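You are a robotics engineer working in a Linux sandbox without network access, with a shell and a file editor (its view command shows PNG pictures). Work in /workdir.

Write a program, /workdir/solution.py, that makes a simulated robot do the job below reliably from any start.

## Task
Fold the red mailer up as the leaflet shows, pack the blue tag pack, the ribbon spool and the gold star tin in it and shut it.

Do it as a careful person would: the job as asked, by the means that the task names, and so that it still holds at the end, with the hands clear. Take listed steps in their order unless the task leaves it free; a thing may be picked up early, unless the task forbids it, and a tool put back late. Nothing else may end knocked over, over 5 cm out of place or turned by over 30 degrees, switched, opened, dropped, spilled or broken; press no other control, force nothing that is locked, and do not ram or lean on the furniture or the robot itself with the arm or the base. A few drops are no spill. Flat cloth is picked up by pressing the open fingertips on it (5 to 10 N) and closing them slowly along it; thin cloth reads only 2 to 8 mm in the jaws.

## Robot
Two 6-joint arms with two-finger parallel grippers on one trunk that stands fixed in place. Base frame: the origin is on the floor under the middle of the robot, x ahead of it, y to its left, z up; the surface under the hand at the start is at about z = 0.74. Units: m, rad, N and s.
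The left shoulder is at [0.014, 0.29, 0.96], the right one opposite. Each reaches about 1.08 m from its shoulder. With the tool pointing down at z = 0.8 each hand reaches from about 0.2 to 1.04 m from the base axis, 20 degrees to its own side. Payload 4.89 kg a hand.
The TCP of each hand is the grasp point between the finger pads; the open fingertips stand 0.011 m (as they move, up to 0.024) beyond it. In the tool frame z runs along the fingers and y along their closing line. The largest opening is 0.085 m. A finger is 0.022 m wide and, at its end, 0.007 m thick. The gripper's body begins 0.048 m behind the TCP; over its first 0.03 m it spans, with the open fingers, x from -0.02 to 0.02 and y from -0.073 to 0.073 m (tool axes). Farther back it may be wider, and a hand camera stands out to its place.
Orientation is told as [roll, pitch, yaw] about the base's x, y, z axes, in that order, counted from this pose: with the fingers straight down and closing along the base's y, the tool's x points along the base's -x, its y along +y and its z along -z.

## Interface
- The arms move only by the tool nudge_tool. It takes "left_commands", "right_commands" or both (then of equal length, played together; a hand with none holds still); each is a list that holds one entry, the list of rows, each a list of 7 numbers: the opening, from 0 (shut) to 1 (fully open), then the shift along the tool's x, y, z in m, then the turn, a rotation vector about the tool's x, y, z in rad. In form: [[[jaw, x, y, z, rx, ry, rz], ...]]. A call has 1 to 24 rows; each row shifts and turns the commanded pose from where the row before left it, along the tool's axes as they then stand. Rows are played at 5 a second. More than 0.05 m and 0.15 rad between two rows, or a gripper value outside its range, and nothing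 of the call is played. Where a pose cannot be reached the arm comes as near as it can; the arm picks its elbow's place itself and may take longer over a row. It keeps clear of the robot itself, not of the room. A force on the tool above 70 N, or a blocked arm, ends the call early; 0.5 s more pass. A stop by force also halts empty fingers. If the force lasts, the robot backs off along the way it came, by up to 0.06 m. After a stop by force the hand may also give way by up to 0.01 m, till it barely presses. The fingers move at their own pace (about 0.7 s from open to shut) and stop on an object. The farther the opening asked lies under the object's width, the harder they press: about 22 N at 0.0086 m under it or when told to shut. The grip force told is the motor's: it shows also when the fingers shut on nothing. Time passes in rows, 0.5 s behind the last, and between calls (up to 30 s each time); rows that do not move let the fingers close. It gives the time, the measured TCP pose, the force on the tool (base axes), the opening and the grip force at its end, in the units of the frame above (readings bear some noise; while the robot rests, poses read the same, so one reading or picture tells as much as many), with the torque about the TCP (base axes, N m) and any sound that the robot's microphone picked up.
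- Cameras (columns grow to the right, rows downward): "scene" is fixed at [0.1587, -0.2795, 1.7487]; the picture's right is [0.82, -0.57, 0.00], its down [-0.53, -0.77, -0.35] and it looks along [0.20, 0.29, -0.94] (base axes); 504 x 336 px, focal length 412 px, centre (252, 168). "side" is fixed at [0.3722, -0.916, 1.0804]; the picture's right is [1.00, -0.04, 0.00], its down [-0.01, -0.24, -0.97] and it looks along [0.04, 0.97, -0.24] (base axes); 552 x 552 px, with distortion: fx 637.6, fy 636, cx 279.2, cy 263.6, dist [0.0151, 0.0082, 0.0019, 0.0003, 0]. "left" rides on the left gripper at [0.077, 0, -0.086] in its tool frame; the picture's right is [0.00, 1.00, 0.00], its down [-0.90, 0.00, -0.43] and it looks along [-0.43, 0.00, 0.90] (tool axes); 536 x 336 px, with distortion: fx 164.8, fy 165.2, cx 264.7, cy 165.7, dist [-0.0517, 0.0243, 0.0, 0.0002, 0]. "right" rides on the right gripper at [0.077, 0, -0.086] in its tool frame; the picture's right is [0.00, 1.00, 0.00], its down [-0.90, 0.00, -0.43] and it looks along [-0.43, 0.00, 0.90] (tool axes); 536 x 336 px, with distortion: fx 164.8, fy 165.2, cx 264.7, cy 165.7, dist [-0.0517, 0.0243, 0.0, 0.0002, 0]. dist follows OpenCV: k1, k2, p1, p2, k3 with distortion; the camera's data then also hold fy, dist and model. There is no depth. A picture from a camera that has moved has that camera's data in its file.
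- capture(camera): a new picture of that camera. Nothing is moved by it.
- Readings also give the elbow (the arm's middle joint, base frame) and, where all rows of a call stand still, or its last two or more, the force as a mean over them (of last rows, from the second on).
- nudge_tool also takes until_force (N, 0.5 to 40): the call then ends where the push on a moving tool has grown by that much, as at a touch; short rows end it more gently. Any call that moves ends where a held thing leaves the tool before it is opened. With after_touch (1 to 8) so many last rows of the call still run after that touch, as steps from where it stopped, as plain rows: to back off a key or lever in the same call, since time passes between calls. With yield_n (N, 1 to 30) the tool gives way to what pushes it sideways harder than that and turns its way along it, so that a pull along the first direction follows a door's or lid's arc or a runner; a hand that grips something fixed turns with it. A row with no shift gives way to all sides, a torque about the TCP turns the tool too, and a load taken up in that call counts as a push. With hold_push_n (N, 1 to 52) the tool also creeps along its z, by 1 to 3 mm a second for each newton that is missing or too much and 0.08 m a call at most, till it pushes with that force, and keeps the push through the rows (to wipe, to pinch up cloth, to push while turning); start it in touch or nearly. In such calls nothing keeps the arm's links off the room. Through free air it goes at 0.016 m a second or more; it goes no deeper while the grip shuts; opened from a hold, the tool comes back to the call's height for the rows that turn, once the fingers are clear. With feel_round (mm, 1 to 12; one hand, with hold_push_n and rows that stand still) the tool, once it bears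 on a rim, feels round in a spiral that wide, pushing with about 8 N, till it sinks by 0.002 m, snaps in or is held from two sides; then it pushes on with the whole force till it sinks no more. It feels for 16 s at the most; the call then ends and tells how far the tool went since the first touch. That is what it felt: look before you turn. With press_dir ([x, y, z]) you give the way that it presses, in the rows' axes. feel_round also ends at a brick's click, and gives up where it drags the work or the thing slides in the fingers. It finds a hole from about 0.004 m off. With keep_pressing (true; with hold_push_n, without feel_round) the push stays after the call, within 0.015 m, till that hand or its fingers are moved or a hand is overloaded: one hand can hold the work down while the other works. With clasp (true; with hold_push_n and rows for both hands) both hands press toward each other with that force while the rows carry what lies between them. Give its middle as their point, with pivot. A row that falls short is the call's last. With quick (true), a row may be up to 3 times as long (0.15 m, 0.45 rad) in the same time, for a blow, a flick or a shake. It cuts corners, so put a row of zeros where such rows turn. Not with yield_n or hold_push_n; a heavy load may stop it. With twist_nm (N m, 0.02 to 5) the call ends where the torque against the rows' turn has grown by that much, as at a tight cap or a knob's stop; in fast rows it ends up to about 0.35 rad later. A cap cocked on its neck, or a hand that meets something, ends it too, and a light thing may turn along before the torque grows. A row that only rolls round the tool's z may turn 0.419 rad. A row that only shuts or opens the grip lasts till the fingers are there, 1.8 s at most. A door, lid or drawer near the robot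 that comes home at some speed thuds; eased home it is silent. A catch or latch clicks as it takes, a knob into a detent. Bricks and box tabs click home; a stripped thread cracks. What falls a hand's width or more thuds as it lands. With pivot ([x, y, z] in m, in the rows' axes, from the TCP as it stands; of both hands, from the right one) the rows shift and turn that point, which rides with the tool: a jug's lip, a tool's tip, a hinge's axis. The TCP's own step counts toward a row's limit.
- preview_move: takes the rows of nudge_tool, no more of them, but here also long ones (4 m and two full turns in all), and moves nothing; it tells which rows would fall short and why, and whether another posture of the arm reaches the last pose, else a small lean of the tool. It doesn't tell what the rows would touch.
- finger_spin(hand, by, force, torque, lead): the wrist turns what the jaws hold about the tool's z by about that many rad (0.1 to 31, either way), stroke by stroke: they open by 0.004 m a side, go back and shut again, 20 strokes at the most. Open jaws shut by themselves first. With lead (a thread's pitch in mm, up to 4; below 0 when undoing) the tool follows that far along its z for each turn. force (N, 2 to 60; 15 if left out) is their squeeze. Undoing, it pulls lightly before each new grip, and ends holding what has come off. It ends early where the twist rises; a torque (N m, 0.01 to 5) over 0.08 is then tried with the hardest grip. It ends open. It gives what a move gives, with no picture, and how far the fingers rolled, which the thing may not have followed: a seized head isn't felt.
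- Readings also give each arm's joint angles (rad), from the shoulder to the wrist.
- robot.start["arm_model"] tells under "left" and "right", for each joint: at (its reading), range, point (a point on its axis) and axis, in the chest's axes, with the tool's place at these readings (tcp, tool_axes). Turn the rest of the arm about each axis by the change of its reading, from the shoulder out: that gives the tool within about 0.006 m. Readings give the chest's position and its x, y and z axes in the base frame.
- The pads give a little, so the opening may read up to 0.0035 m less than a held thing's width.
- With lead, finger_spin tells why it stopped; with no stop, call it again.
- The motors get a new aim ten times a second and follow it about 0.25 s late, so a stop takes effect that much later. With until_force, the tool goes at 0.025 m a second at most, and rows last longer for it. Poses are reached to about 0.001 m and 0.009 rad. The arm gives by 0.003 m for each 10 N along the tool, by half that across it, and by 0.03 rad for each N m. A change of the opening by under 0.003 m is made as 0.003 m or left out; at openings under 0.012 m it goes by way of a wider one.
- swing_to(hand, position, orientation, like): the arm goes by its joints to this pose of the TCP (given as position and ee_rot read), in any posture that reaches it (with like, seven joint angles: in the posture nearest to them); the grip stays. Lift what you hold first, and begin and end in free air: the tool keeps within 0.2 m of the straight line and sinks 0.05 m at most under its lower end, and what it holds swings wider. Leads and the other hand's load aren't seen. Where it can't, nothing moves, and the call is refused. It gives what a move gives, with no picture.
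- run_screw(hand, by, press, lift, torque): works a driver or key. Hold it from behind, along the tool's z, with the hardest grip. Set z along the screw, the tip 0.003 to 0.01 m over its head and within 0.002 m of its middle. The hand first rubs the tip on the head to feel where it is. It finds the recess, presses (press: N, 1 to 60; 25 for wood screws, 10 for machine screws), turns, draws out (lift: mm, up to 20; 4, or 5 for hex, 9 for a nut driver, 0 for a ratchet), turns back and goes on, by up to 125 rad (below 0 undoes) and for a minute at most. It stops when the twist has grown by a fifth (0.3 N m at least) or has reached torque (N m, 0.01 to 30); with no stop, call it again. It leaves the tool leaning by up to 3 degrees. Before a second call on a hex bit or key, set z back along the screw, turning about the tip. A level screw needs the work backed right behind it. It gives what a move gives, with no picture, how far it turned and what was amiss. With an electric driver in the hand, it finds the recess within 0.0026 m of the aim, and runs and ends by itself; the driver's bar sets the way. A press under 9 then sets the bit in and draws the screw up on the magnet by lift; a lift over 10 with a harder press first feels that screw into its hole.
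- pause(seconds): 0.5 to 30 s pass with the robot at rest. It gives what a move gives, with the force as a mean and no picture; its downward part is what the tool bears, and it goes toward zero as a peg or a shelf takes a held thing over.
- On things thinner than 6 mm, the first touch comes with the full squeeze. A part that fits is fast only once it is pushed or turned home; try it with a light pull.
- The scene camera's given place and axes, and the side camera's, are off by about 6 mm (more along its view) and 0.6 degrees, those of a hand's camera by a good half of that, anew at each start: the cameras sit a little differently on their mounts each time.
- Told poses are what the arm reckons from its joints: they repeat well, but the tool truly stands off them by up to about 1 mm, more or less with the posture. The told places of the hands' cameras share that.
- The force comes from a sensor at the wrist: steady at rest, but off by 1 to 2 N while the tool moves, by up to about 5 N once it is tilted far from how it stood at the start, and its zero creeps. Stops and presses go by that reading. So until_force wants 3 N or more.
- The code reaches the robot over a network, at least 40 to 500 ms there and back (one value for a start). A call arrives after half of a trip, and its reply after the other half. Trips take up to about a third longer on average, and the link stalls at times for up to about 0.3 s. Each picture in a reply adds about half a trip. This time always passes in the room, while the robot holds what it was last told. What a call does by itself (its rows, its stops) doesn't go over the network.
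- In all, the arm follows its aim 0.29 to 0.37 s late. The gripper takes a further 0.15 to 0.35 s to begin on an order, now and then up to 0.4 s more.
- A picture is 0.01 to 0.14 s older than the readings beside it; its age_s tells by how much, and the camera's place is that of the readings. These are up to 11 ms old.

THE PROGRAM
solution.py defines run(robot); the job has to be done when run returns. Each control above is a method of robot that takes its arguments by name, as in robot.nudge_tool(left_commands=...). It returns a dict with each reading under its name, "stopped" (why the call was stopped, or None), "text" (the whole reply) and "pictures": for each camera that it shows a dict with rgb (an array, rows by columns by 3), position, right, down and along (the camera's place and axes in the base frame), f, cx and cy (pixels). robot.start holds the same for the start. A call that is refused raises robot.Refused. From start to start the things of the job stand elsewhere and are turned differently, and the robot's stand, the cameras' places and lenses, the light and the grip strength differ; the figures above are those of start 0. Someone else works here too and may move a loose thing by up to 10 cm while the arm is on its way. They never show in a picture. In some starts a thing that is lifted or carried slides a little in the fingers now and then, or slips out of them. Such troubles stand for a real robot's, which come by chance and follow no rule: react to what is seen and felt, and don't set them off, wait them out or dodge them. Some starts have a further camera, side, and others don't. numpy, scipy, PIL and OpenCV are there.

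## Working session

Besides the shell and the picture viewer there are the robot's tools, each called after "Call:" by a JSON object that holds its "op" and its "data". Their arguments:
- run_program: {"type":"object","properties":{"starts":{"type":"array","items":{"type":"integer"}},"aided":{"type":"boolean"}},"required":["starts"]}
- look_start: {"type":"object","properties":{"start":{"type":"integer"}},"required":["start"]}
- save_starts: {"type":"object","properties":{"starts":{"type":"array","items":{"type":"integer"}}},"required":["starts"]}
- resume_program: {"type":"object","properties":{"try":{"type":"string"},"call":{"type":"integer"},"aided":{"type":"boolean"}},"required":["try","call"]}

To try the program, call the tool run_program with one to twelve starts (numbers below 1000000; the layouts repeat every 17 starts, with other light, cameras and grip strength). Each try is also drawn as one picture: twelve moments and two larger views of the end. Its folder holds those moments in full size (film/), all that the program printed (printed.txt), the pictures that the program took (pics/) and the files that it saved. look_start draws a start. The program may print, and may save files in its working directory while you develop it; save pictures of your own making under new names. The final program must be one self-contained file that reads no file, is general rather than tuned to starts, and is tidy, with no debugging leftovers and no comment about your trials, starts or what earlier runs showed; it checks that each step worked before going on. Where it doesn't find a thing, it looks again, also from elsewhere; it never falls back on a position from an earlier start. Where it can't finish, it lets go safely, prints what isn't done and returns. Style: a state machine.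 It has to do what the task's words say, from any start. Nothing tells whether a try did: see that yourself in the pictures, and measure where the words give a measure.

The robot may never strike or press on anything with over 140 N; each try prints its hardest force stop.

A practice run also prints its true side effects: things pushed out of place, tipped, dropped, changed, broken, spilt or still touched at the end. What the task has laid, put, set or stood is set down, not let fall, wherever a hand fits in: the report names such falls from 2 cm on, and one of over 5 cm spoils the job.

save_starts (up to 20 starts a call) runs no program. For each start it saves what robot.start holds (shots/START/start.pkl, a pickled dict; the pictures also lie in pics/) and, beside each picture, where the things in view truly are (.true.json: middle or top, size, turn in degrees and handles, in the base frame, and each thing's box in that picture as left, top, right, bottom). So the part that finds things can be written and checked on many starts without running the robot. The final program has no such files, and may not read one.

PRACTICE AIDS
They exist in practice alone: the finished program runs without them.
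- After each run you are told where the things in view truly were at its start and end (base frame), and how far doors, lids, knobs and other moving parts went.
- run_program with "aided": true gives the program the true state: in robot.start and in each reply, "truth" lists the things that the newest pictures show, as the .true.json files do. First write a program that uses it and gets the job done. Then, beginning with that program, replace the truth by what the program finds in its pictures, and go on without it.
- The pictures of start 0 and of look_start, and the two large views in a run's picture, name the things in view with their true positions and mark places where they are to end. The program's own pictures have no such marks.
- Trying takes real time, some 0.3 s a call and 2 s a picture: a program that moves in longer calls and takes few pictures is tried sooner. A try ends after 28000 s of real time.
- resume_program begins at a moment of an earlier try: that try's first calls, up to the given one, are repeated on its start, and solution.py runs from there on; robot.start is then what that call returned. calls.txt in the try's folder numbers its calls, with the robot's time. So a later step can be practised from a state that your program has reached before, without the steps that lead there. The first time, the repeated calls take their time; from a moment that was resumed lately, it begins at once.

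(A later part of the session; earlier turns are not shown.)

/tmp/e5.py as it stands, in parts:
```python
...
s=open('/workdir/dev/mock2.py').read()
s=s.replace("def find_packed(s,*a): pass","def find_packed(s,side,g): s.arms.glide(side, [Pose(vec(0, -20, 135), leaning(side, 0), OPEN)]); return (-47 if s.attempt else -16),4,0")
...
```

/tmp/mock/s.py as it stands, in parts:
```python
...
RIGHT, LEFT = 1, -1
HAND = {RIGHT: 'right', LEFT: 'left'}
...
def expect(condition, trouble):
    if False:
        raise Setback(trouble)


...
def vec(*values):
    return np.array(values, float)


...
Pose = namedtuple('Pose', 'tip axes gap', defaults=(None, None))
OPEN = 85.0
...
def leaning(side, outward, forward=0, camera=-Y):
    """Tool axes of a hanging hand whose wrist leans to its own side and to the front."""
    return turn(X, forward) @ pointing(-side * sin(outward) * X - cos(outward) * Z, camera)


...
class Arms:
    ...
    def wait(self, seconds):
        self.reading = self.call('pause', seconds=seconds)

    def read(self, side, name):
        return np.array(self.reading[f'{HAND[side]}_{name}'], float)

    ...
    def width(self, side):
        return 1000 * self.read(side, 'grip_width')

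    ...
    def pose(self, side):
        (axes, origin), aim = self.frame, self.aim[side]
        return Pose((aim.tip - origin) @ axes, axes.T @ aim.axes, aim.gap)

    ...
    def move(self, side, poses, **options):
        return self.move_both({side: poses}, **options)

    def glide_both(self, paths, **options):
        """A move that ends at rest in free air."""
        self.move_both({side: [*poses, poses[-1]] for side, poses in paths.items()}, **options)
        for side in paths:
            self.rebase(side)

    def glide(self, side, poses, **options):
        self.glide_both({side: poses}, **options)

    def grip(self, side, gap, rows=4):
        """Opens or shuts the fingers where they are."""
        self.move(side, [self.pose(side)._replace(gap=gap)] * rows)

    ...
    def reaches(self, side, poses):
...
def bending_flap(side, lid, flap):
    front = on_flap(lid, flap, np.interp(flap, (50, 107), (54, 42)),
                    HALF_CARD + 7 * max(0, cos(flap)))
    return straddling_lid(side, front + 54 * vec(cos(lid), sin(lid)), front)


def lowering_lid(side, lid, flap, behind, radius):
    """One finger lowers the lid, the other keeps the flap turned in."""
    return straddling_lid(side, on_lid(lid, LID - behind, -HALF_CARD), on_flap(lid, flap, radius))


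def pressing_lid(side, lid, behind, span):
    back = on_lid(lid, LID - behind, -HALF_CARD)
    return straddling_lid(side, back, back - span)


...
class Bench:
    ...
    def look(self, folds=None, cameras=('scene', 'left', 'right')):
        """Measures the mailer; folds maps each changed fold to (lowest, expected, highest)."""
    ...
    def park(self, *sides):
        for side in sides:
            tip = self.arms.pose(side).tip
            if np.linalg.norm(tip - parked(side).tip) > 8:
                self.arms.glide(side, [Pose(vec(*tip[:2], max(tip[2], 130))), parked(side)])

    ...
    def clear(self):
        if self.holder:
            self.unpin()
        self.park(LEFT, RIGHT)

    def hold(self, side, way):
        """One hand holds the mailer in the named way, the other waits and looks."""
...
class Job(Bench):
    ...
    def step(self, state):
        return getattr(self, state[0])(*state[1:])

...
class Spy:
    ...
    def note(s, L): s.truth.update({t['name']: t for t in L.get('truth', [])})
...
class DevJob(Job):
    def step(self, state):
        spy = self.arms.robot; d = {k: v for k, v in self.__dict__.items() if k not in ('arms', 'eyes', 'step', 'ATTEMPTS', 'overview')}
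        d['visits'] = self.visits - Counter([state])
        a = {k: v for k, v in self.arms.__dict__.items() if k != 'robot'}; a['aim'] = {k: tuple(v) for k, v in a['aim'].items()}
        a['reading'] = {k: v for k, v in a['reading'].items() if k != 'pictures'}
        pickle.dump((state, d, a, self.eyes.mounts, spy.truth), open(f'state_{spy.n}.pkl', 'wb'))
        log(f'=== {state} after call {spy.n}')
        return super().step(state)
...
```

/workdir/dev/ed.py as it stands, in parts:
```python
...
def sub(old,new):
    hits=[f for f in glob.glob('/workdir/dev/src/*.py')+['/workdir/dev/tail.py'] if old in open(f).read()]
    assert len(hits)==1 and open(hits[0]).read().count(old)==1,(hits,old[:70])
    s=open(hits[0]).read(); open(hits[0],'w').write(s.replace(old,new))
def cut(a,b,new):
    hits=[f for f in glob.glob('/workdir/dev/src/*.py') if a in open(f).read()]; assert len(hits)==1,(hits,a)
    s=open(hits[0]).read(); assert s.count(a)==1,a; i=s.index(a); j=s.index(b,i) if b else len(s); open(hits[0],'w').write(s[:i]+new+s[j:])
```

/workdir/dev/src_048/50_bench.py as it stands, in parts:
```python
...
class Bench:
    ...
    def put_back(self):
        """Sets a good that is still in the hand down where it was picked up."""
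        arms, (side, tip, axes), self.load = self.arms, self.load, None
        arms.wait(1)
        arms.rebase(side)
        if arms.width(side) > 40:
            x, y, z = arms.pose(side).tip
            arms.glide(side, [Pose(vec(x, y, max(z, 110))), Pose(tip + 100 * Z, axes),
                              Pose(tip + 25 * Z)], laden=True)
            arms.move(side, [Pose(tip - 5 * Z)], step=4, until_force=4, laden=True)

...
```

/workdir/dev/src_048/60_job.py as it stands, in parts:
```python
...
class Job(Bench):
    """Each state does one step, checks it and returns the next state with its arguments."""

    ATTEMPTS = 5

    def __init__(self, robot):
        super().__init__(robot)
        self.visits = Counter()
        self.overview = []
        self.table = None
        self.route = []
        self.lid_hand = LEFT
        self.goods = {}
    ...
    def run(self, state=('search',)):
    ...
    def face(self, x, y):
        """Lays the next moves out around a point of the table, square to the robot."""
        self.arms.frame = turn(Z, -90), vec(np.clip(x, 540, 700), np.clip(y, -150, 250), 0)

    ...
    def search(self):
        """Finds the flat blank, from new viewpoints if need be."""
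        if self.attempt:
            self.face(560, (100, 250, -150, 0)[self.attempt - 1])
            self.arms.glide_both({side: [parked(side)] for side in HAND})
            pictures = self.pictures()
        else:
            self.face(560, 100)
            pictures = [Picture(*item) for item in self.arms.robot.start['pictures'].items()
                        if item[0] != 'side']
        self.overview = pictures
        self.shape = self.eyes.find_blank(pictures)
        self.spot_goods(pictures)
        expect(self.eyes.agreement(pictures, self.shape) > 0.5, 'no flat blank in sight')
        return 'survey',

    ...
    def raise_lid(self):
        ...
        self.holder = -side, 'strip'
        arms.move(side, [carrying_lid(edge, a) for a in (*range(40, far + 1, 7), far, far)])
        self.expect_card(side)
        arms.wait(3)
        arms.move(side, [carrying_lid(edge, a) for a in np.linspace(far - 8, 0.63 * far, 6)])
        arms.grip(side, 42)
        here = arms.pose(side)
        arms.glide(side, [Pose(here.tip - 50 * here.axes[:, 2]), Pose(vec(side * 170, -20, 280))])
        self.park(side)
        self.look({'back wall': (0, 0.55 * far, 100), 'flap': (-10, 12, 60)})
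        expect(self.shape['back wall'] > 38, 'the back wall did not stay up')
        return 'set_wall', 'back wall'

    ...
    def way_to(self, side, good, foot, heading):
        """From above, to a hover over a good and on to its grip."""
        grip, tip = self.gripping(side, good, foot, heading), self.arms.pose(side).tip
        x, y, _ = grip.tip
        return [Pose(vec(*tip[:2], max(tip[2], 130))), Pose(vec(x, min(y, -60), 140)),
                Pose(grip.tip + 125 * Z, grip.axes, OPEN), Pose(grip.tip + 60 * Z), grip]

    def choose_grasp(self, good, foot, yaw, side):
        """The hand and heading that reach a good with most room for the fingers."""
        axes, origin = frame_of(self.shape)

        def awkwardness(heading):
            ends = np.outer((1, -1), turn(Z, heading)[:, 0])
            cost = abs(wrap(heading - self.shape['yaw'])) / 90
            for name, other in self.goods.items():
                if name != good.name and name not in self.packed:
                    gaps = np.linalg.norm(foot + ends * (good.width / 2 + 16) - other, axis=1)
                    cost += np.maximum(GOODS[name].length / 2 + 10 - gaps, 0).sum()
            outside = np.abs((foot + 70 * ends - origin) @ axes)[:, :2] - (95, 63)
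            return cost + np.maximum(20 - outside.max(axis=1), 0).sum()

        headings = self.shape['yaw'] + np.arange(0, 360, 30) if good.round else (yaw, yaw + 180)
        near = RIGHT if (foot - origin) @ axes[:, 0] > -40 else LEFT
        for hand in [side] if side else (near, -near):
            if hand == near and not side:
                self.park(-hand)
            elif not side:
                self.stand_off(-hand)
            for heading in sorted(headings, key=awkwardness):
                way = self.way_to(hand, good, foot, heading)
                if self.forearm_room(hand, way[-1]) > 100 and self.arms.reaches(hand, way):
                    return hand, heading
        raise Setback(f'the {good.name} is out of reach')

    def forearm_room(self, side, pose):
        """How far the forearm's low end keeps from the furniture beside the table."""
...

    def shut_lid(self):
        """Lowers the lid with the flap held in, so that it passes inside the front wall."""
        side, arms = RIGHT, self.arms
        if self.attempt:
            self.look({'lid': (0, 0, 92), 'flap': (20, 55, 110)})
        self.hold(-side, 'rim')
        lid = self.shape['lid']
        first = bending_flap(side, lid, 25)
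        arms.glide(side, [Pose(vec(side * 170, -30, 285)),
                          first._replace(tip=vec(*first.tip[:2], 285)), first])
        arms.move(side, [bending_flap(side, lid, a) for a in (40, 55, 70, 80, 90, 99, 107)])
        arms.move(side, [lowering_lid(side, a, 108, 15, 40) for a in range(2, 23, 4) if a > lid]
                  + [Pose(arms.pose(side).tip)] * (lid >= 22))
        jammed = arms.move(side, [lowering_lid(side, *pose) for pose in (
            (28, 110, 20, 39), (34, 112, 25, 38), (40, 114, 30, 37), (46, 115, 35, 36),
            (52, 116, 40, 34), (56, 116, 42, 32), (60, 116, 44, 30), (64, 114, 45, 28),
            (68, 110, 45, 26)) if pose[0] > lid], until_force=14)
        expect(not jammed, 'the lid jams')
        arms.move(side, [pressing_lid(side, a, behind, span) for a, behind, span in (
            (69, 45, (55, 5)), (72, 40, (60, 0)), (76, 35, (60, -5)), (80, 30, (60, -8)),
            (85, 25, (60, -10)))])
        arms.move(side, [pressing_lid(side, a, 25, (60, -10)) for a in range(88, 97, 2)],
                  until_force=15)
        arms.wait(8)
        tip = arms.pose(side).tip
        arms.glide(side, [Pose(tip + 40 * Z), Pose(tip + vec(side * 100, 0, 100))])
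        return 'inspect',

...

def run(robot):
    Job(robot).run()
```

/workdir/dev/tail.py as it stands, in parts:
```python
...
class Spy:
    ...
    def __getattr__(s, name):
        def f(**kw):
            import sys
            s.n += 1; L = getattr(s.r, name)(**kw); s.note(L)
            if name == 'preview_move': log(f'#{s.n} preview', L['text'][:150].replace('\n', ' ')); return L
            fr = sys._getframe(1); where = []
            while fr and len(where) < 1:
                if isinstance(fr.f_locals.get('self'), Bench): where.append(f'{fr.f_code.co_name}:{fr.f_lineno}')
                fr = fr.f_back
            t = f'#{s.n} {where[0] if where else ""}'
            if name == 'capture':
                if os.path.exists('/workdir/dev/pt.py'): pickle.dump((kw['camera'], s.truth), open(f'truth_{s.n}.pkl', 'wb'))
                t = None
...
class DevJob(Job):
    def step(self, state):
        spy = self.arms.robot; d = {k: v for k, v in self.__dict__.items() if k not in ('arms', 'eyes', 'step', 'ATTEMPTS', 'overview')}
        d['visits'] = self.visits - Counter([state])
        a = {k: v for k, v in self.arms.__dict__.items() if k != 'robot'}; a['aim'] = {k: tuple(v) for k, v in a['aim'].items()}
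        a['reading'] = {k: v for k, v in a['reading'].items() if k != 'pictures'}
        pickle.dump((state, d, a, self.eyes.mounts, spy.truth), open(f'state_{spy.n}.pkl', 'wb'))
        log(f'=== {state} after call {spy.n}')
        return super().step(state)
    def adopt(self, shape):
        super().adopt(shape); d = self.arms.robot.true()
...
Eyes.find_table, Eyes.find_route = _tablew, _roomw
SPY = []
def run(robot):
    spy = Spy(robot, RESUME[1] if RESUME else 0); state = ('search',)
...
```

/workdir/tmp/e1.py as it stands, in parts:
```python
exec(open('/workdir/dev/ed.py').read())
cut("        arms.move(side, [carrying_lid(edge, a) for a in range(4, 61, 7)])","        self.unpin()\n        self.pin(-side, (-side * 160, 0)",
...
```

```bash
cd /workdir && cat > /tmp/e.py <<'E'
exec(open('/workdir/dev/ed.py').read())
sub("    ATTEMPTS = 5\n","    ATTEMPTS = 8\n")
sub("self.face(560, (100, 250, -150, 0)[self.attempt - 1])","self.face(560, (0, 100, 250, -150)[self.attempt % 4])")
sub("        if arms.width(side) > 40:\n","        if arms.width(side) > arms.pose(side).gap + 4:\n")
sub("""                way = self.way_to(hand, good, foot, heading)
                if self.forearm_room(hand, way[-1]) > 100 and self.arms.reaches(hand, way):
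                    return hand, heading
""","""                *way, grip = self.way_to(hand, good, foot, heading)
                spare = Pose(grip.tip - vec(0, 8, 20), None, OPEN)
                if self.forearm_room(hand, grip) > 100 and self.arms.reaches(hand, [*way, spare]):
                    return hand, heading
""")
sub("""        self.park(side)
        self.look({wing: (0, 95, 115)})
""","""        self.park(side)
        self.clear()
        self.look({wing: (0, 95, 115)})
""")
cut("    def shut_lid(self):","def run(robot):",'''    def tuck_flap(self, side, lid):
        """Lowers the lid with the flap held in, so that it passes inside the front wall."""
        arms, first = self.arms, bending_flap(side, lid, 25)
        arms.glide(side, [Pose(vec(side * 170, -30, 285)),
                          first._replace(tip=vec(*first.tip[:2], 285)), first])
        path = [bending_flap(side, lid, a) for a in (40, 55, 70, 80, 90, 99, 107)]
        arms.move(side, path + [lowering_lid(side, a, 108, 15, 40)
                                for a in range(2, 23, 4) if a > lid])
        jammed = arms.move(side, [lowering_lid(side, *pose) for pose in (
            (28, 110, 20, 39), (34, 112, 25, 38), (40, 114, 30, 37), (46, 115, 35, 36),
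            (52, 116, 40, 34), (56, 116, 42, 32), (60, 116, 44, 30), (64, 114, 45, 28),
            (68, 110, 45, 26)) if pose[0] > lid], until_force=14)
        expect(not jammed, 'the lid jams')

    def shut_lid(self):
        """Tucks the flap in, unless it is in already, and presses the lid home."""
        side, arms = RIGHT, self.arms
        if self.attempt:
            self.view_lid(self.shape['lid'])
        self.hold(-side, 'rim')
        path = [pressing_lid(side, *pose) for pose in (
            (69, 45, (55, 5)), (72, 40, (60, 0)), (76, 35, (60, -5)), (80, 30, (60, -8)),
            (85, 25, (60, -10)))]
        if self.shape['lid'] < 58:
            self.tuck_flap(side, self.shape['lid'])
        else:
            arms.glide(side, [path[0]._replace(tip=path[0].tip + 60 * Z)])
        arms.move(side, path)
        arms.move(side, [pressing_lid(side, a, 25, (60, -10)) for a in range(88, 97, 2)],
                  until_force=15)
        arms.wait(8)
        tip = arms.pose(side).tip
        arms.glide(side, [Pose(tip + 40 * Z), Pose(tip + vec(side * 100, 0, 100))])
        return 'inspect',

    def view_lid(self, expected):
        """Measures the lid from low at both sides, where its rise shows against the table."""
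        self.clear()
        self.arms.glide_both({side: [Pose(vec(side * 140, -10, 110), leaning(side, 52))]
                              for side in HAND})
        self.arms.wait(3)
        self.look({'lid': (0, expected, 92), 'flap': (20, 90, 110)})
        self.clear()

    def inspect(self):
        """With the hands off it, the lid has to stay down."""
        self.view_lid(90)
        return None if self.shape['lid'] > 84 else ('shut_lid',)


''')
E
cat dev/ed.py; python3 /tmp/e.py; grep -n "def run" -B3 -A3 dev/src/60_job.py | tail -12
```

```text
import glob
def sub(old,new):
    hits=[f for f in glob.glob('/workdir/dev/src/*.py')+['/workdir/dev/tail.py'] if old in open(f).read()]
    assert len(hits)==1 and open(hits[0]).read().count(old)==1,(hits,old[:70])
    s=open(hits[0]).read(); open(hits[0],'w').write(s.replace(old,new))
def cut(a,b,new):
    hits=[f for f in glob.glob('/workdir/dev/src/*.py') if a in open(f).read()]; assert len(hits)==1,(hits,a)
    s=open(hits[0]).read(); assert s.count(a)==1,a; i=s.index(a); j=s.index(b,i) if b else len(s); open(hits[0],'w').write(s[:i]+new+s[j:])
16-        self.packed = []
17-
18:    def run(self, state=('search',)):
19-        while state:
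20-            self.attempt = self.visits[state]
21-            self.visits[state] += 1
--
568-        return None if self.shape['lid'] > 84 else ('shut_lid',)
569-
570-
571:def run(robot):
572-    Job(robot).run()
```

```bash
cd /workdir && cat dev/build.sh && cat > /tmp/e.py <<'E'
exec(open('/workdir/dev/ed.py').read())
sub("""        path = [bending_flap(side, lid, a) for a in (40, 55, 70, 80, 90, 99, 107)]
""","""        path = [bending_flap(side, lid, a) for a in (40, 55, 70, 80, 90, 99, 107, 107, 107, 107)]
""")
sub("""            s.n += 1; L = getattr(s.r, name)(**kw); s.note(L)
""","""            fr = sys._getframe(1); fault = None
            while fr and not isinstance(fr.f_locals.get('self'), Bench): fr = fr.f_back
            if fr and name == 'nudge_tool':
                SEEN[fr.f_code.co_name] += 1; fault = FAULTS.get((fr.f_code.co_name, SEEN[fr.f_code.co_name]))
            if fault is not None:
                for h in ('left_commands', 'right_commands'):
                    if h in kw: kw[h] = [[[1, 0, 0, 0, 0, 0, 0]] * 4] if fault == 'open' else [kw[h][0][:fault]]
            s.n += 1; L = getattr(s.r, name)(**kw); s.note(L)
            if fault is not None: L = dict(L, stopped='injected fault')
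""")
sub("SPY = []\n","SPY = []; SEEN = Counter()\n")
sub("""        return super().step(state)
""","""        nxt = super().step(state)
        return FAULTS.pop(state[0], nxt)
""")
E
python3 /tmp/e.py
```

```text
#!/bin/bash
# build.sh final | build.sh dev [RESUME] [STOP] [ATTEMPTS]
cd /workdir; cat dev/src/*.py > solution.py
if [ "$1" = dev ]; then echo "RESUME, STOP, ONCE = ${2:-None}, '${3}', ${4:-0}" >> solution.py; cat dev/tail.py >> solution.py; fi
```

```bash
cd /workdir && sed -i 's|echo "RESUME, STOP, ONCE = ${2:-None}, '"'"'${3}'"'"', ${4:-0}"|echo "RESUME, STOP, ONCE, FAULTS = ${2:-None}, '"'"'${3}'"'"', ${4:-0}, dict([${5}])"|' dev/build.sh && cat dev/build.sh && dev/build.sh dev None '' 0 '' && ROOM=25 N=4 OMP_NUM_THREADS=1 python3 dev/mock2.py 2>&1 | cut -c1-170
```

```text
#!/bin/bash
# build.sh final | build.sh dev [RESUME] [STOP] [ATTEMPTS]
cd /workdir; cat dev/src/*.py > solution.py
if [ "$1" = dev ]; then echo "RESUME, STOP, ONCE, FAULTS = ${2:-None}, '${3}', ${4:-0}, dict([${5}])" >> solution.py; cat dev/tail.py >> solution.py; fi
0 [530.  80. -90.] calls 254 t 603 
1 [590. 130. -90.] calls 254 t 600 
2 [510. 190. -95.] calls 254 t 598 
     #238 bend_flap:1524 self right 28 cam-fa
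3 [600. 100. -90.] calls 254 t 600 
4 [540. 190. -90.] calls 254 t 601 
5 [610.  90. -90.] calls 254 t 598 
6 [610.  90. -90.] calls 254 t 597 
7 [ 600.  160. -105.] calls 254 t 598 
     #238 bend_flap:1524 self right 25 cam-w1
     #239 bend_flap:1525 self right 25 cam-w1
8 [610. 140. -90.] calls 254 t 599 
9 [610. 140. -90.] calls 254 t 597 
10 [590.  90. -90.] calls 254 t 603 
11 [600.  80. -90.] calls 254 t 600 
12 [560. 140. -90.] calls 254 t 600 
13 [ 640.  210. -105.] calls 254 t 597 
     #238 bend_flap:1524 self right 26 cam-w1
     #239 bend_flap:1525 self right 26 cam-w1
14 [610. 220. -90.] calls 254 t 598 
15 [600. 230. -90.] calls 254 t 598 
16 [680.  70. -75.] calls 263 t 614 
     #80 fold_ears:1243 cabinet 19 fa
```

Call:
{"op": "run_program", "data": {"starts": [205,215,223], "aided": true}}

```text
start 205: the program ran to its end; ended at 676 s after 345 calls; force stops 0; side effects: none; picture: runs/049_start205/film.png
truly, at the start (base frame, m): red mailer middle [0.365, 0.1, 0.741], turned -62.0 degrees; blue tag pack middle [0.505, -0.225, 0.756], turned -96.0 degrees; red mailer inside top [0.369, 0.101, 0.743], turned -62.0 degrees; ribbon spool middle [0.326, -0.207, 0.756], turned -96.0 degrees; gold star tin middle [0.415, -0.216, 0.756], turned -96.0 degrees; red mailer right lid wing middle [0.588, 0.095, 0.741], turned to 0.0 degrees (shut 90.0, open 0.0); red mailer right back ear middle [0.506, 0.042, 0.741], turned to 0.0 degrees (shut 90.0, open 0.0); red mailer lid middle [0.536, 0.192, 0.741], turned to -0.0 degrees (shut 90.0, open 0.0); red mailer back wall middle [0.452, 0.146, 0.741], turned to -0.0 degrees (shut 90.0, open 0.0); red mailer tuck flap middle [0.618, 0.236, 0.741], turned to -0.0 degrees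 (shut 90.0, open 0.0); red mailer right outer wall middle [0.427, -0.015, 0.741], turned to 0.0 degrees (shut 90.0, open 0.0); red mailer right wall top middle [0.446, -0.05, 0.741], turned to 0.0 degrees (shut 90.0, open 0.0); red mailer right inner wall middle [0.464, -0.085, 0.741], turned to 0.0 degrees (shut 90.0, open 0.0); red mailer left lid wing middle [0.485, 0.288, 0.741], turned to 0.0 degrees (shut 90.0, open 0.0); red mailer left back ear middle [0.395, 0.249, 0.741], turned to 0.0 degrees (shut 90.0, open 0.0); goods board middle [0.415, -0.216, 0.744], turned -96.0 degrees
truly, at the end (base frame, m): red mailer middle [0.608, 0.134, 0.741], turned -89.0 degrees; blue tag pack middle [0.613, 0.176, 0.751], turned -175.0 degrees; red mailer inside top [0.612, 0.134, 0.743], turned -89.0 degrees; ribbon spool middle [0.638, 0.116, 0.751], turned -66.0 degrees; gold star tin middle [0.585, 0.116, 0.751], turned -96.0 degrees; red mailer right wall top middle [0.61, 0.044, 0.814], turned to 92.6 degrees (shut 90.0, open 0.0); red mailer left wall top middle [0.606, 0.224, 0.814], turned to 93.4 degrees (shut 90.0, open 0.0); red mailer right front ear middle [0.576, 0.043, 0.777], turned to 89.6 degrees (shut 90.0, open 0.0); red mailer left front ear middle [0.572, 0.223, 0.777], turned to 89.6 degrees (shut 90.0, open 0.0); red mailer right outer wall middle [0.61, 0.04, 0.778], turned to 89.6 degrees (shut 90.0, open 0.0); red mailer right lid wing middle [0.611, 0.055, 0.785], turned to 96.4 degrees (shut 90.0, open 0.0); red mailer left outer wall middle [0.606, 0.227, 0.778], turned to 89.6 degrees (shut 90.0, open 0.0); red mailer right inner wall middle [0.61, 0.047, 0.778], turned to 86.8 degrees (shut 90.0, open 0.0); red mailer left lid wing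 middle [0.607, 0.213, 0.785], turned to 95.6 degrees (shut 90.0, open 0.0); red mailer left inner wall middle [0.606, 0.22, 0.778], turned to 86.0 degrees (shut 90.0, open 0.0); red mailer right back ear middle [0.643, 0.044, 0.776], turned to 89.6 degrees (shut 90.0, open 0.0)
truly, parts that move: red mailer right lid wing turns from 90 (shut) to 0 (open) degrees: 0 at the start, 0 to 165.7 on the way, 96.4 at the end; red mailer right back ear turns from 90 (shut) to 0 (open) degrees: 0 at the start, -73.3 to 153 on the way, 89.6 at the end; red mailer lid turns from 90 (shut) to 0 (open) degrees: -0 at the start, -3.4 to 91.2 on the way, 91.2 at the end; red mailer back wall turns from 90 (shut) to 0 (open) degrees: -0 at the start, -0 to 161 on the way, 91 at the end; red mailer tuck flap turns from 90 (shut) to 0 (open) degrees: -0 at the start, -7.1 to 113 on the way, 88.5 at the end; red mailer right outer wall turns from 90 (shut) to 0 (open) degrees: 0 at the start, -1.2 to 90.4 on the way, 89.6 at the end; red mailer right wall top turns from 90 (shut) to 0 (open) degrees: 0 at the start, -4 to 94.2 on the way, 92.6 at the end; red mailer right inner wall turns from 90 (shut) to 0 (open) degrees: 0 at the start, 0 to 128.9 on the way, 86.8 at the end
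search
survey
raise lid
set wall back wall
raise front
set wall front wall
fold ears right
fold ears left
raise side left
roll side left
raise side right
roll side right
pack blue tag pack
make room
make room
pack ribbon spool
pack gold star tin
fold wing left
fold wing right
bend flap
shut lid
inspect
The mailer is folded, packed and shut.

start 215: the program ran to its end; ended at 707 s after 348 calls; force stops 0; side effects: none; picture: runs/049_start215/film.png
truly, at the start (base frame, m): red mailer middle [0.406, 0.103, 0.741], turned -85.0 degrees; blue tag pack middle [0.548, -0.285, 0.756], turned -87.0 degrees; red mailer inside top [0.41, 0.104, 0.743], turned -85.0 degrees; ribbon spool middle [0.368, -0.293, 0.756], turned -87.0 degrees; gold star tin middle [0.458, -0.289, 0.756], turned -87.0 degrees; red mailer back wall middle [0.504, 0.111, 0.741], turned to -0.0 degrees (shut 90.0, open 0.0); red mailer lid middle [0.6, 0.119, 0.741], turned to -0.0 degrees (shut 90.0, open 0.0); red mailer left lid wing middle [0.591, 0.228, 0.741], turned to 0.0 degrees (shut 90.0, open 0.0); red mailer left back ear middle [0.493, 0.228, 0.741], turned to 0.0 degrees (shut 90.0, open 0.0); red mailer right lid wing middle [0.609, 0.01, 0.741], turned to 0.0 degrees (shut 90.0, open 0.0); red mailer right back ear middle [0.512, -0.006, 0.741], turned to 0.0 degrees (shut 90.0, open 0.0); red mailer tuck flap middle [0.693, 0.127, 0.741], turned to -0.0 degrees (shut 90.0, open 0.0); red mailer left outer wall middle [0.396, 0.233, 0.741], turned to 0.0 degrees (shut 90.0, open 0.0); goods board middle [0.458, -0.289, 0.744], turned -87.0 degrees; red mailer right outer wall middle [0.417, -0.026, 0.741], turned to 0.0 degrees (shut 90.0, open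 0.0); red mailer left wall top middle [0.393, 0.273, 0.741], turned to 0.0 degrees (shut 90.0, open 0.0)
truly, at the end (base frame, m): red mailer middle [0.578, 0.093, 0.741], turned -80.0 degrees; blue tag pack middle [0.575, 0.135, 0.751], turned -165.0 degrees; red mailer inside top [0.582, 0.093, 0.743], turned -80.0 degrees; ribbon spool middle [0.61, 0.08, 0.751], turned -28.0 degrees; gold star tin middle [0.557, 0.071, 0.751], turned -89.0 degrees; red mailer right wall top middle [0.594, 0.004, 0.814], turned to 92.2 degrees (shut 90.0, open 0.0); red mailer left wall top middle [0.562, 0.181, 0.814], turned to 93.0 degrees (shut 90.0, open 0.0); red mailer right front ear middle [0.56, -0.002, 0.777], turned to 89.5 degrees (shut 90.0, open 0.0); red mailer left front ear middle [0.528, 0.175, 0.777], turned to 89.5 degrees (shut 90.0, open 0.0); red mailer right outer wall middle [0.594, 0.001, 0.778], turned to 89.6 degrees (shut 90.0, open 0.0); red mailer left outer wall middle [0.561, 0.185, 0.778], turned to 89.6 degrees (shut 90.0, open 0.0); red mailer right lid wing middle [0.593, 0.015, 0.785], turned to 95.9 degrees (shut 90.0, open 0.0); red mailer left lid wing middle [0.565, 0.171, 0.785], turned to 95.4 degrees (shut 90.0, open 0.0); red mailer right inner wall middle [0.593, 0.008, 0.778], turned to 87.3 degrees (shut 90.0, open 0.0); red mailer left inner wall middle [0.562, 0.178, 0.778], turned to 86.4 degrees (shut 90.0, open 0.0); red mailer right back ear middle [0.626, 0.01, 0.776], turned to 89.6 degrees (shut 90.0, open 0.0)
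truly, parts that move: red mailer back wall turns from 90 (shut) to 0 (open) degrees: -0 at the start, -0 to 161.7 on the way, 91 at the end; red mailer lid turns from 90 (shut) to 0 (open) degrees: -0 at the start, -3.5 to 91.2 on the way, 91.2 at the end; red mailer left lid wing turns from 90 (shut) to 0 (open) degrees: 0 at the start, 0 to 164.1 on the way, 95.4 at the end; red mailer left back ear turns from 90 (shut) to 0 (open) degrees: 0 at the start, -75.8 to 151.3 on the way, 89.6 at the end; red mailer right lid wing turns from 90 (shut) to 0 (open) degrees: 0 at the start, 0 to 165.3 on the way, 95.9 at the end; red mailer right back ear turns from 90 (shut) to 0 (open) degrees: 0 at the start, -75.8 to 152.4 on the way, 89.6 at the end; red mailer tuck flap turns from 90 (shut) to 0 (open) degrees: -0 at the start, -7 to 107.6 on the way, 88.5 at the end; red mailer left outer wall turns from 90 (shut) to 0 (open) degrees: 0 at the start, 0 to 90.4 on the way, 89.6 at the end
search
survey
raise lid
set wall back wall
raise front
set wall front wall
fold ears right
fold ears left
raise side left
roll side left
raise side right
roll side right
pack blue tag pack
make room
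make room
pack ribbon spool
pack gold star tin
fold wing left
fold wing right
bend flap
shut lid
inspect
The mailer is folded, packed and shut.

start 223: the program ran to its end; ended at 740 s after 343 calls; force stops 0; side effects: none; picture: runs/049_start223/film.png
truly, at the start (base frame, m): red mailer middle [0.338, 0.142, 0.741], turned -96.0 degrees; blue tag pack middle [0.492, -0.188, 0.756], turned -92.0 degrees; red mailer inside top [0.342, 0.141, 0.743], turned -96.0 degrees; ribbon spool middle [0.313, -0.181, 0.756], turned -92.0 degrees; gold star tin middle [0.402, -0.184, 0.756], turned -92.0 degrees; red mailer left lid wing middle [0.543, 0.23, 0.741], turned to 0.0 degrees (shut 90.0, open 0.0); mailer leaflet middle [0.798, 0.071, 0.873], turned -94.0 degrees; red mailer tuck flap middle [0.623, 0.112, 0.741], turned to -0.0 degrees (shut 90.0, open 0.0); red mailer lid middle [0.531, 0.121, 0.741], turned to -0.0 degrees (shut 90.0, open 0.0); goods board middle [0.402, -0.184, 0.744], turned -92.0 degrees; red mailer left back ear middle [0.446, 0.249, 0.741], turned to 0.0 degrees (shut 90.0, open 0.0); red mailer back wall middle [0.435, 0.131, 0.741], turned to -0.0 degrees (shut 90.0, open 0.0); advent wreath leaflet middle [0.634, -0.7, 0.833], turned -90.0 degrees; red mailer left inner wall middle [0.359, 0.35, 0.741], turned to 0.0 degrees (shut 90.0, open 0.0); red mailer left wall top middle [0.355, 0.311, 0.741], turned to 0.0 degrees (shut 90.0, open 0.0); red mailer left outer wall middle [0.351, 0.271, 0.741], turned to 0.0 degrees (shut 90.0, open 0.0)
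truly, at the end (base frame, m): red mailer middle [0.519, 0.177, 0.741], turned -94.0 degrees; blue tag pack middle [0.528, 0.219, 0.751], turned 1.0 degrees; red mailer inside top [0.523, 0.177, 0.743], turned -94.0 degrees; ribbon spool middle [0.547, 0.156, 0.751], turned -92.0 degrees; gold star tin middle [0.493, 0.161, 0.751], turned -92.0 degrees; red mailer left wall top middle [0.526, 0.267, 0.814], turned to 92.9 degrees (shut 90.0, open 0.0); red mailer right wall top middle [0.513, 0.087, 0.814], turned to 92.2 degrees (shut 90.0, open 0.0); red mailer left front ear middle [0.492, 0.269, 0.777], turned to 89.6 degrees (shut 90.0, open 0.0); red mailer right front ear middle [0.479, 0.09, 0.777], turned to 89.6 degrees (shut 90.0, open 0.0); red mailer left outer wall middle [0.526, 0.27, 0.778], turned to 89.6 degrees (shut 90.0, open 0.0); red mailer left lid wing middle [0.527, 0.256, 0.785], turned to 95.9 degrees (shut 90.0, open 0.0); red mailer right outer wall middle [0.513, 0.084, 0.778], turned to 89.6 degrees (shut 90.0, open 0.0); red mailer right lid wing middle [0.515, 0.099, 0.785], turned to 98.3 degrees (shut 90.0, open 0.0); red mailer left inner wall middle [0.526, 0.263, 0.778], turned to 86.5 degrees (shut 90.0, open 0.0); red mailer right inner wall middle [0.513, 0.091, 0.778], turned to 87.2 degrees (shut 90.0, open 0.0); red mailer left back ear middle [0.559, 0.264, 0.776], turned to 89.6 degrees (shut 90.0, open 0.0)
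truly, parts that move: red mailer left lid wing turns from 90 (shut) to 0 (open) degrees: 0 at the start, 0 to 164.1 on the way, 95.9 at the end; red mailer tuck flap turns from 90 (shut) to 0 (open) degrees: -0 at the start, -6.6 to 105.8 on the way, 88.5 at the end; red mailer lid turns from 90 (shut) to 0 (open) degrees: -0 at the start, -3.2 to 91.2 on the way, 91.2 at the end; red mailer left back ear turns from 90 (shut) to 0 (open) degrees: 0 at the start, -76 to 152 on the way, 89.6 at the end; red mailer back wall turns from 90 (shut) to 0 (open) degrees: -0 at the start, -0 to 161.8 on the way, 91 at the end; red mailer left inner wall turns from 90 (shut) to 0 (open) degrees: 0 at the start, 0 to 129.2 on the way, 86.5 at the end; red mailer left wall top turns from 90 (shut) to 0 (open) degrees: 0 at the start, -4.1 to 94.8 on the way, 92.9 at the end; red mailer left outer wall turns from 90 (shut) to 0 (open) degrees: 0 at the start, 0 to 90.4 on the way, 89.6 at the end
search
survey
raise lid
set wall back wall
raise front
set wall front wall
fold ears right
fold ears left
raise side left
roll side left
raise side right
roll side right
pack blue tag pack
make room
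make room
pack ribbon spool
pack gold star tin
fold wing left
fold wing right
bend flap
shut lid
inspect
The mailer is folded, packed and shut.
```

```bash
cd /workdir; for s in 205 215 223; do echo $s; awk '/=== \(.fold_wing., -1/,0' runs/049_start$s/log.txt | grep -E "===|saw" | cut -c1-200; done; awk '/=== \(.shut_lid/,0' runs/049_start215/log.txt | cut -c1-200
```

```text
205
=== ('fold_wing', -1) after call 278
   saw x=612(+0.3) y=135(+1.2) yaw=-88(+0.3) B=89(+0.0) tk=15(-0.3) F=89(-0.7) agree 0.94
   saw x=610(+1.3) y=134(+0.6) yaw=-89(+0.2) B=89(-0.2) tk=14(-1.4) F=88(-1.6) Lw=97(+1.0) agree 0.92
=== ('fold_wing', 1) after call 297
   saw x=609(+0.7) y=133(+0.4) yaw=-89(-0.0) B=89(-0.1) tk=14(-1.4) F=89(-0.9) Lw=96(+0.8) agree 0.90
   saw x=608(+0.9) y=134(+0.3) yaw=-88(+0.6) B=89(-0.3) tk=15(-0.7) F=88(-1.8) Lw=96(+0.8) Rw=98(+1.1) agree 0.92
=== ('bend_flap',) after call 315
   saw x=608(+0.8) y=135(+0.6) yaw=-88(+0.5) B=89(-0.2) tk=14(-2.0) F=88(-1.6) Lw=99(+3.0) Rw=98(+1.1) agree 0.91
   saw x=609(+0.7) y=135(+0.6) yaw=-89(+0.4) B=90(+0.5) tk=46(+1.7) F=88(-2.0) Lw=97(+1.2) Rw=99(+2.5) agree 0.90
=== ('shut_lid',) after call 328
=== ('inspect',) after call 335
   saw x=609(+0.6) y=134(+0.4) yaw=-89(+0.4) B=92(+0.6) tk=89(+0.4) F=88(-0.8) Lw=69(-26.3) lid=88(-3.6) Rw=77(-19.3) agree 0.92
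215
=== ('fold_wing', -1) after call 281
   saw x=580(-1.5) y=95(-0.1) yaw=-79(+0.1) B=90(+0.4) tk=15(-1.0) F=88(-0.8) agree 0.95
   saw x=579(+0.0) y=94(+0.7) yaw=-80(-0.1) B=90(+0.2) tk=16(-0.3) F=88(-1.4) Lw=97(+1.2) agree 0.90
=== ('fold_wing', 1) after call 300
   saw x=578(-0.6) y=91(-0.9) yaw=-80(-0.4) B=90(+0.2) tk=16(-0.5) F=89(-0.9) Lw=96(+1.1) agree 0.92
   saw x=577(-0.4) y=93(-0.2) yaw=-80(+0.4) B=89(-0.2) tk=16(-0.6) F=88(-1.7) Lw=96(+0.8) Rw=97(+1.4) agree 0.90
=== ('bend_flap',) after call 318
   saw x=576(-0.6) y=93(+0.3) yaw=-80(+0.3) B=89(-0.1) tk=14(-1.8) F=88(-2.0) Lw=97(+1.9) Rw=97(+1.4) agree 0.92
   saw x=578(-0.5) y=94(+0.7) yaw=-80(+0.2) B=90(+0.3) tk=46(+1.3) F=88(-2.1) Lw=97(+1.6) Rw=94(-1.6) agree 0.89
=== ('shut_lid',) after call 331
=== ('inspect',) after call 338
   saw x=578(-0.1) y=93(-0.0) yaw=-80(+0.2) B=91(+0.4) tk=89(+0.6) F=88(-0.9) Lw=69(-26.7) lid=87(-3.9) Rw=69(-26.6) agree 0.90
223
=== ('fold_wing', -1) after call 276
   saw x=520(-1.4) y=178(+0.4) yaw=-93(-0.3) B=90(+0.5) tk=17(-0.4) F=88(-0.8) agree 0.94
   saw x=518(-0.2) y=177(-0.0) yaw=-94(-0.4) B=89(-0.1) tk=16(-0.5) F=88(-1.6) Lw=97(+1.0) agree 0.92
=== ('fold_wing', 1) after call 295
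   saw x=518(-0.8) y=176(-0.9) yaw=-94(+0.6) B=89(-0.1) tk=16(-1.3) F=89(-0.6) Lw=97(+1.1) agree 0.91
   saw x=518(-0.1) y=177(-0.5) yaw=-94(-0.3) B=89(-0.4) tk=16(-0.8) F=88(-1.6) Lw=97(+0.8) Rw=100(+1.2) agree 0.91
=== ('bend_flap',) after call 313
   saw x=518(-0.0) y=178(+0.5) yaw=-94(-0.2) B=89(-0.4) tk=15(-2.0) F=88(-1.6) Lw=99(+2.7) Rw=100(+1.2) agree 0.95
   saw x=519(-1.1) y=178(+0.6) yaw=-94(-0.3) B=90(+0.3) tk=46(+1.8) F=88(-1.9) Lw=96(+0.5) Rw=100(+1.9) agree 0.91
=== ('shut_lid',) after call 326
=== ('inspect',) after call 333
   saw x=519(+0.1) y=177(-0.4) yaw=-94(-0.3) B=91(+0.4) tk=89(+0.6) F=88(-1.0) Lw=92(-3.6) lid=87(-4.1) Rw=69(-29.1) agree 0.91
=== ('shut_lid',) after call 331
#332 tuck_flap:1535 t665 r(10.7,73.6,249.8) w53.9 
#333 tuck_flap:1538 t669 r(9.9,3.2,170.2) F(-1,-0,4) w40.3 >> lid=21 tk=107
#334 tuck_flap:1540 t673 r(9.8,-30.0,103.8) F(-1,-2,4) w46.1 >> lid=66
#335 shut_lid:1559 t675 r(9.8,-60.7,93.1) w60.3 >> lid=84 tk=96
#336 shut_lid:1560 t677 r(9.7,-58.4,78.7) F(-2,4,9) w61.5 >> lid=91 tk=88
#337 shut_lid:1562 t685 l(-95.3,-14.5,72.5) F(-1,-6,35) r(9.7,-58.4,78.6) F(-2,4,9) w61.5 
#338 shut_lid:1564 t687 r(109.8,-61.7,174.1) F(-1,1,-2) w60.3 >> B=91
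inspect
=== ('inspect',) after call 338
#339 unpin:868 t689 l(-95.5,-16.0,91.3) F(-1,-2,-1) 
#340 park:849 t692 l(-169.7,-50.4,199.8) 
#341 park:849 t696 r(169.9,-49.1,199.8) 
#342 view_lid:1570 t697 l(-140.4,-10.0,109.7) F(-1,-4,-1) r(140.9,-9.7,110.0) 
#343 view_lid:1572 t701 l(-140.4,-9.8,109.6) F(-1,-3,-0) r(140.9,-9.6,109.7) 
   saw x=578(-0.1) y=93(-0.0) yaw=-80(+0.2) B=91(+0.4) tk=89(+0.6) F=88(-0.9) Lw=69(-26.7) lid=87(-3.9) Rw=69(-26.6) agree 0.90
#347 park:849 t704 l(-170.6,-50.3,200.1) F(-1,-3,-1) 
#348 park:849 t706 r(170.3,-49.2,199.7) 
The mailer is folded, packed and shut.
```

```bash
cd /workdir && for r in runs/04[6-9]_start*; do echo -n "$r: "; awk '/=== \(.shut_lid/{n++} n==1' $r/log.txt | grep -E "shut_lid:|tuck_flap:" | head -5 | sed -E 's/^#[0-9]+ [a-z_]+:[0-9]+ t[0-9]+ //; s/r\([^)]*\)//' | tr '\n' '|' | cut -c1-230; echo; done | grep -v ': $'; ls runs/049_start223; sed -n '/^33[0-9]/p;/^32[89]/p' runs/049_start223/calls.txt | cut -c1-150
```

```text
runs/046_start122:  w54.1 | F(-1,-3,4) w54.4 >> B=90 tk=101| F(-1,-1,4) w40.8 >> lid=20 tk=107| F(0,-4,5) w47.6 >> lid=64| w60.5 >> lid=83 tk=96|

runs/046_start126:  w54.4 | F(-1,-1,5) w54.8 >> lid=3 tk=101| F(0,1,4) w41.2 >> lid=20 tk=105| F(0,-2,5) w45.6 >> lid=66| w60.4 >> lid=83 tk=96|

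runs/046_start149:  w54.0 | F(1,-2,4) w54.5 >> lid=2 tk=102| F(1,-1,4) w40.8 >> lid=20 tk=104| F(1,-1,4) w39.1 LEFT >> lid=31 tk=106 spool(19,31,11) tin(19,-24,11)| F(-0,-4,6) w44.9 >> lid=65|

runs/047_start208:  w53.6 >> F=90| F(1,-2,4) w54.4 >> lid=3 tk=103| F(-0,-0,3) w40.4 >> lid=20 tk=106| F(-0,-3,5) w47.5 >> lid=65 Rt=93| F(-1,0,3) w60.7 >> lid=83 tk=96|

runs/047_start209:  w54.4 | F(-1,-1,6) w54.7 >> lid=2 tk=102| F(-1,0,5) w40.3 >> lid=19 tk=107| F(-1,-2,6) w44.8 >> lid=66 tk=109| F(-0,1,3) w60.8 >> lid=83 tk=96|

runs/047_start213:  w54.3 | F(-1,-1,5) w54.9 >> lid=3 tk=102| F(0,1,4) w40.8 >> lid=19 tk=107| F(0,-1,5) w45.2 >> lid=66 tk=109| F(1,2,3) w60.1 >> lid=84 tk=96|

runs/047_start214:  w54.1 | F(-1,-1,4) w54.4 >> B=90 lid=2 tk=102| F(-3,1,3) w40.3 >> lid=20 tk=106| F(-1,-2,3) w46.7 >> lid=66 Rt=93| F(-0,1,2) w60.8 >> lid=83 tk=96|

runs/047_start220:  w54.0 >> B=90| F(1,0,3) w54.3 >> lid=2 tk=102| F(1,2,3) w40.8 >> lid=20 tk=106| F(2,-0,4) w46.8 >> lid=66 tk=104| w60.3 >> lid=84 tk=95|

runs/048_start204:  w54.0 | F(-0,-2,5) w54.8 >> tk=102| F(0,0,4) w41.2 >> lid=20 tk=105| F(0,-3,6) w47.6 >> lid=65| F(0,0,2) w60.4 >> lid=84 tk=96|

runs/048_start205:  w54.0 | F(-0,-3,2) w54.5 >> B=90 lid=2 tk=103 x=611| F(-1,-1,2) w40.8 >> lid=20 tk=107 Rt=93| F(-1,-3,1) w46.7 >> lid=67| w60.4 >> lid=83 tk=96|

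runs/048_start206:  w54.4 | F(2,-3,4) w54.7 >> lid=3 tk=102| F(2,-1,3) w40.3 >> lid=20 tk=108| F(1,-4,5) w45.4 >> lid=65 tk=110| w60.5 >> lid=84 tk=96|

runs/048_start207:  w54.4 | F(-1,-2,4) w54.8 >> lid=3 tk=102| F(-2,2,4) w40.8 >> lid=20 tk=107| F(-1,-1,4) w46.4 >> lid=65| F(1,0,3) w60.4 >> lid=83 tk=96|

runs/048_start212:  w53.6 | F(1,-1,3) w54.0 >> tk=102| w40.3 >> lid=20 tk=105| F(1,-2,2) w46.8 >> lid=66 Rt=93| w60.8 >> lid=84 tk=96|

runs/048_start216:  w54.0 | F(0,-1,3) w54.4 >> B=90 tk=102 spool(18,30,11)| F(-1,1,4) w40.7 >> lid=19 tk=107| F(-2,-3,6) w47.5 >> lid=65| w60.5 >> lid=83 tk=96|

runs/048_start218:  w54.0 >> tin(18,-25,11)| F(-1,-1,3) w54.5 >> tk=102| F(-2,-1,3) w40.3 >> lid=20 tk=105| F(1,-3,5) w46.1 >> lid=65 tk=107 spool(17,30,11)| w60.7 >> lid=83 tk=96|

runs/048_start219:  F(0,0,-2) w54.3 | w54.8 >> tk=102| w40.0 >> lid=20 tk=106| F(2,1,1) w48.8 >> lid=63 tk=108| w60.5 >> lid=83 tk=96|

runs/048_start220:  w54.0 | F(1,0,4) w54.3 >> lid=2 tk=102| F(-0,1,3) w40.5 >> lid=21 tk=105| F(-0,0,4) w46.5 >> lid=66| F(0,2,2) w60.0 >> lid=83 tk=96|

runs/049_start205:  w53.6 | w40.0 >> lid=20 tk=108| w48.0 >> lid=64 tk=113 Rt=93| w60.8 >> lid=84 tk=95| F(-2,3,10) w61.6 >> lid=91 tk=88|

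runs/049_start215:  w53.9 | F(-1,-0,4) w40.3 >> lid=21 tk=107| F(-1,-2,4) w46.1 >> lid=66| w60.3 >> lid=84 tk=96| F(-2,4,9) w61.5 >> lid=91 tk=88|

runs/049_start223:  w53.9 | F(2,-1,3) w40.9 >> lid=21 tk=106| F(0,-3,4) w45.6 >> lid=66 tk=104| F(0,2,2) w60.8 >> lid=83 tk=96| F(1,4,9) w62.3 >> lid=91 tk=88|

calls.txt
film
film.png
log.txt
pics
printed.txt
solution.py
state_0.pkl
state_10.pkl
state_109.pkl
state_128.pkl
state_142.pkl
state_160.pkl
state_181.pkl
state_198.pkl
state_222.pkl
state_228.pkl
state_230.pkl
state_253.pkl
state_276.pkl
state_295.pkl
state_313.pkl
state_326.pkl
state_333.pkl
state_43.pkl
state_54.pkl
state_73.pkl
state_90.pkl
truth_10.pkl
truth_107.pkl
truth_108.pkl
truth_109.pkl
truth_115.pkl
truth_116.pkl
truth_126.pkl
truth_127.pkl
truth_128.pkl
truth_13.pkl
truth_14.pkl
truth_140.pkl
truth_141.pkl
truth_142.pkl
truth_15.pkl
truth_158.pkl
truth_159.pkl
truth_160.pkl
truth_166.pkl
truth_167.pkl
truth_179.pkl
truth_180.pkl
truth_181.pkl
truth_196.pkl
truth_197.pkl
truth_198.pkl
truth_2.pkl
truth_201.pkl
truth_202.pkl
truth_203.pkl
truth_206.pkl
truth_207.pkl
truth_210.pkl
truth_222.pkl
truth_224.pkl
truth_230.pkl
truth_232.pkl
truth_233.pkl
truth_234.pkl
truth_237.pkl
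truth_238.pkl
truth_241.pkl
truth_253.pkl
truth_255.pkl
truth_256.pkl
truth_257.pkl
truth_260.pkl
truth_261.pkl
truth_264.pkl
truth_276.pkl
truth_282.pkl
truth_283.pkl
truth_293.pkl
truth_294.pkl
truth_295.pkl
truth_3.pkl
truth_300.pkl
truth_301.pkl
truth_311.pkl
truth_312.pkl
truth_313.pkl
truth_317.pkl
truth_318.pkl
truth_324.pkl
truth_325.pkl
truth_326.pkl
truth_339.pkl
truth_340.pkl
truth_341.pkl
truth_41.pkl
truth_42.pkl
truth_43.pkl
truth_5.pkl
truth_52.pkl
truth_53.pkl
truth_54.pkl
truth_6.pkl
truth_60.pkl
truth_61.pkl
truth_71.pkl
truth_72.pkl
truth_73.pkl
truth_79.pkl
truth_8.pkl
truth_80.pkl
truth_88.pkl
truth_89.pkl
truth_9.pkl
truth_90.pkl
truth_96.pkl
truth_97.pkl
328 700.4 s nudge_tool
329 704.5 s nudge_tool
330 706.5 s nudge_tool
331 708.4 s nudge_tool
332 717.2 s pause
333 719.2 s nudge_tool
334 720.8 s nudge_tool
335 724.3 s nudge_tool
336 728.8 s nudge_tool
337 730.6 s nudge_tool
338 734.4 s pause
339 734.6 s capture
```

```bash
cd /workdir
cat > /tmp/e.py <<'E'
exec(open('/workdir/dev/ed.py').read())
sub("SPY = []; SEEN = Counter()\n","""SPY = []; SEEN = Counter()
_low = lowering_lid
def lowering_lid(side, lid, flap, *a): return _low(side, lid, flap + FAULTS.get('flap', 0) * np.clip((lid - 22) / 18, 0, 1), *a)
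""")
E
python3 /tmp/e.py; dev/build.sh dev "(49,326,223)" '' 1 "('flap',-4)"
```

```text
(no output)
```

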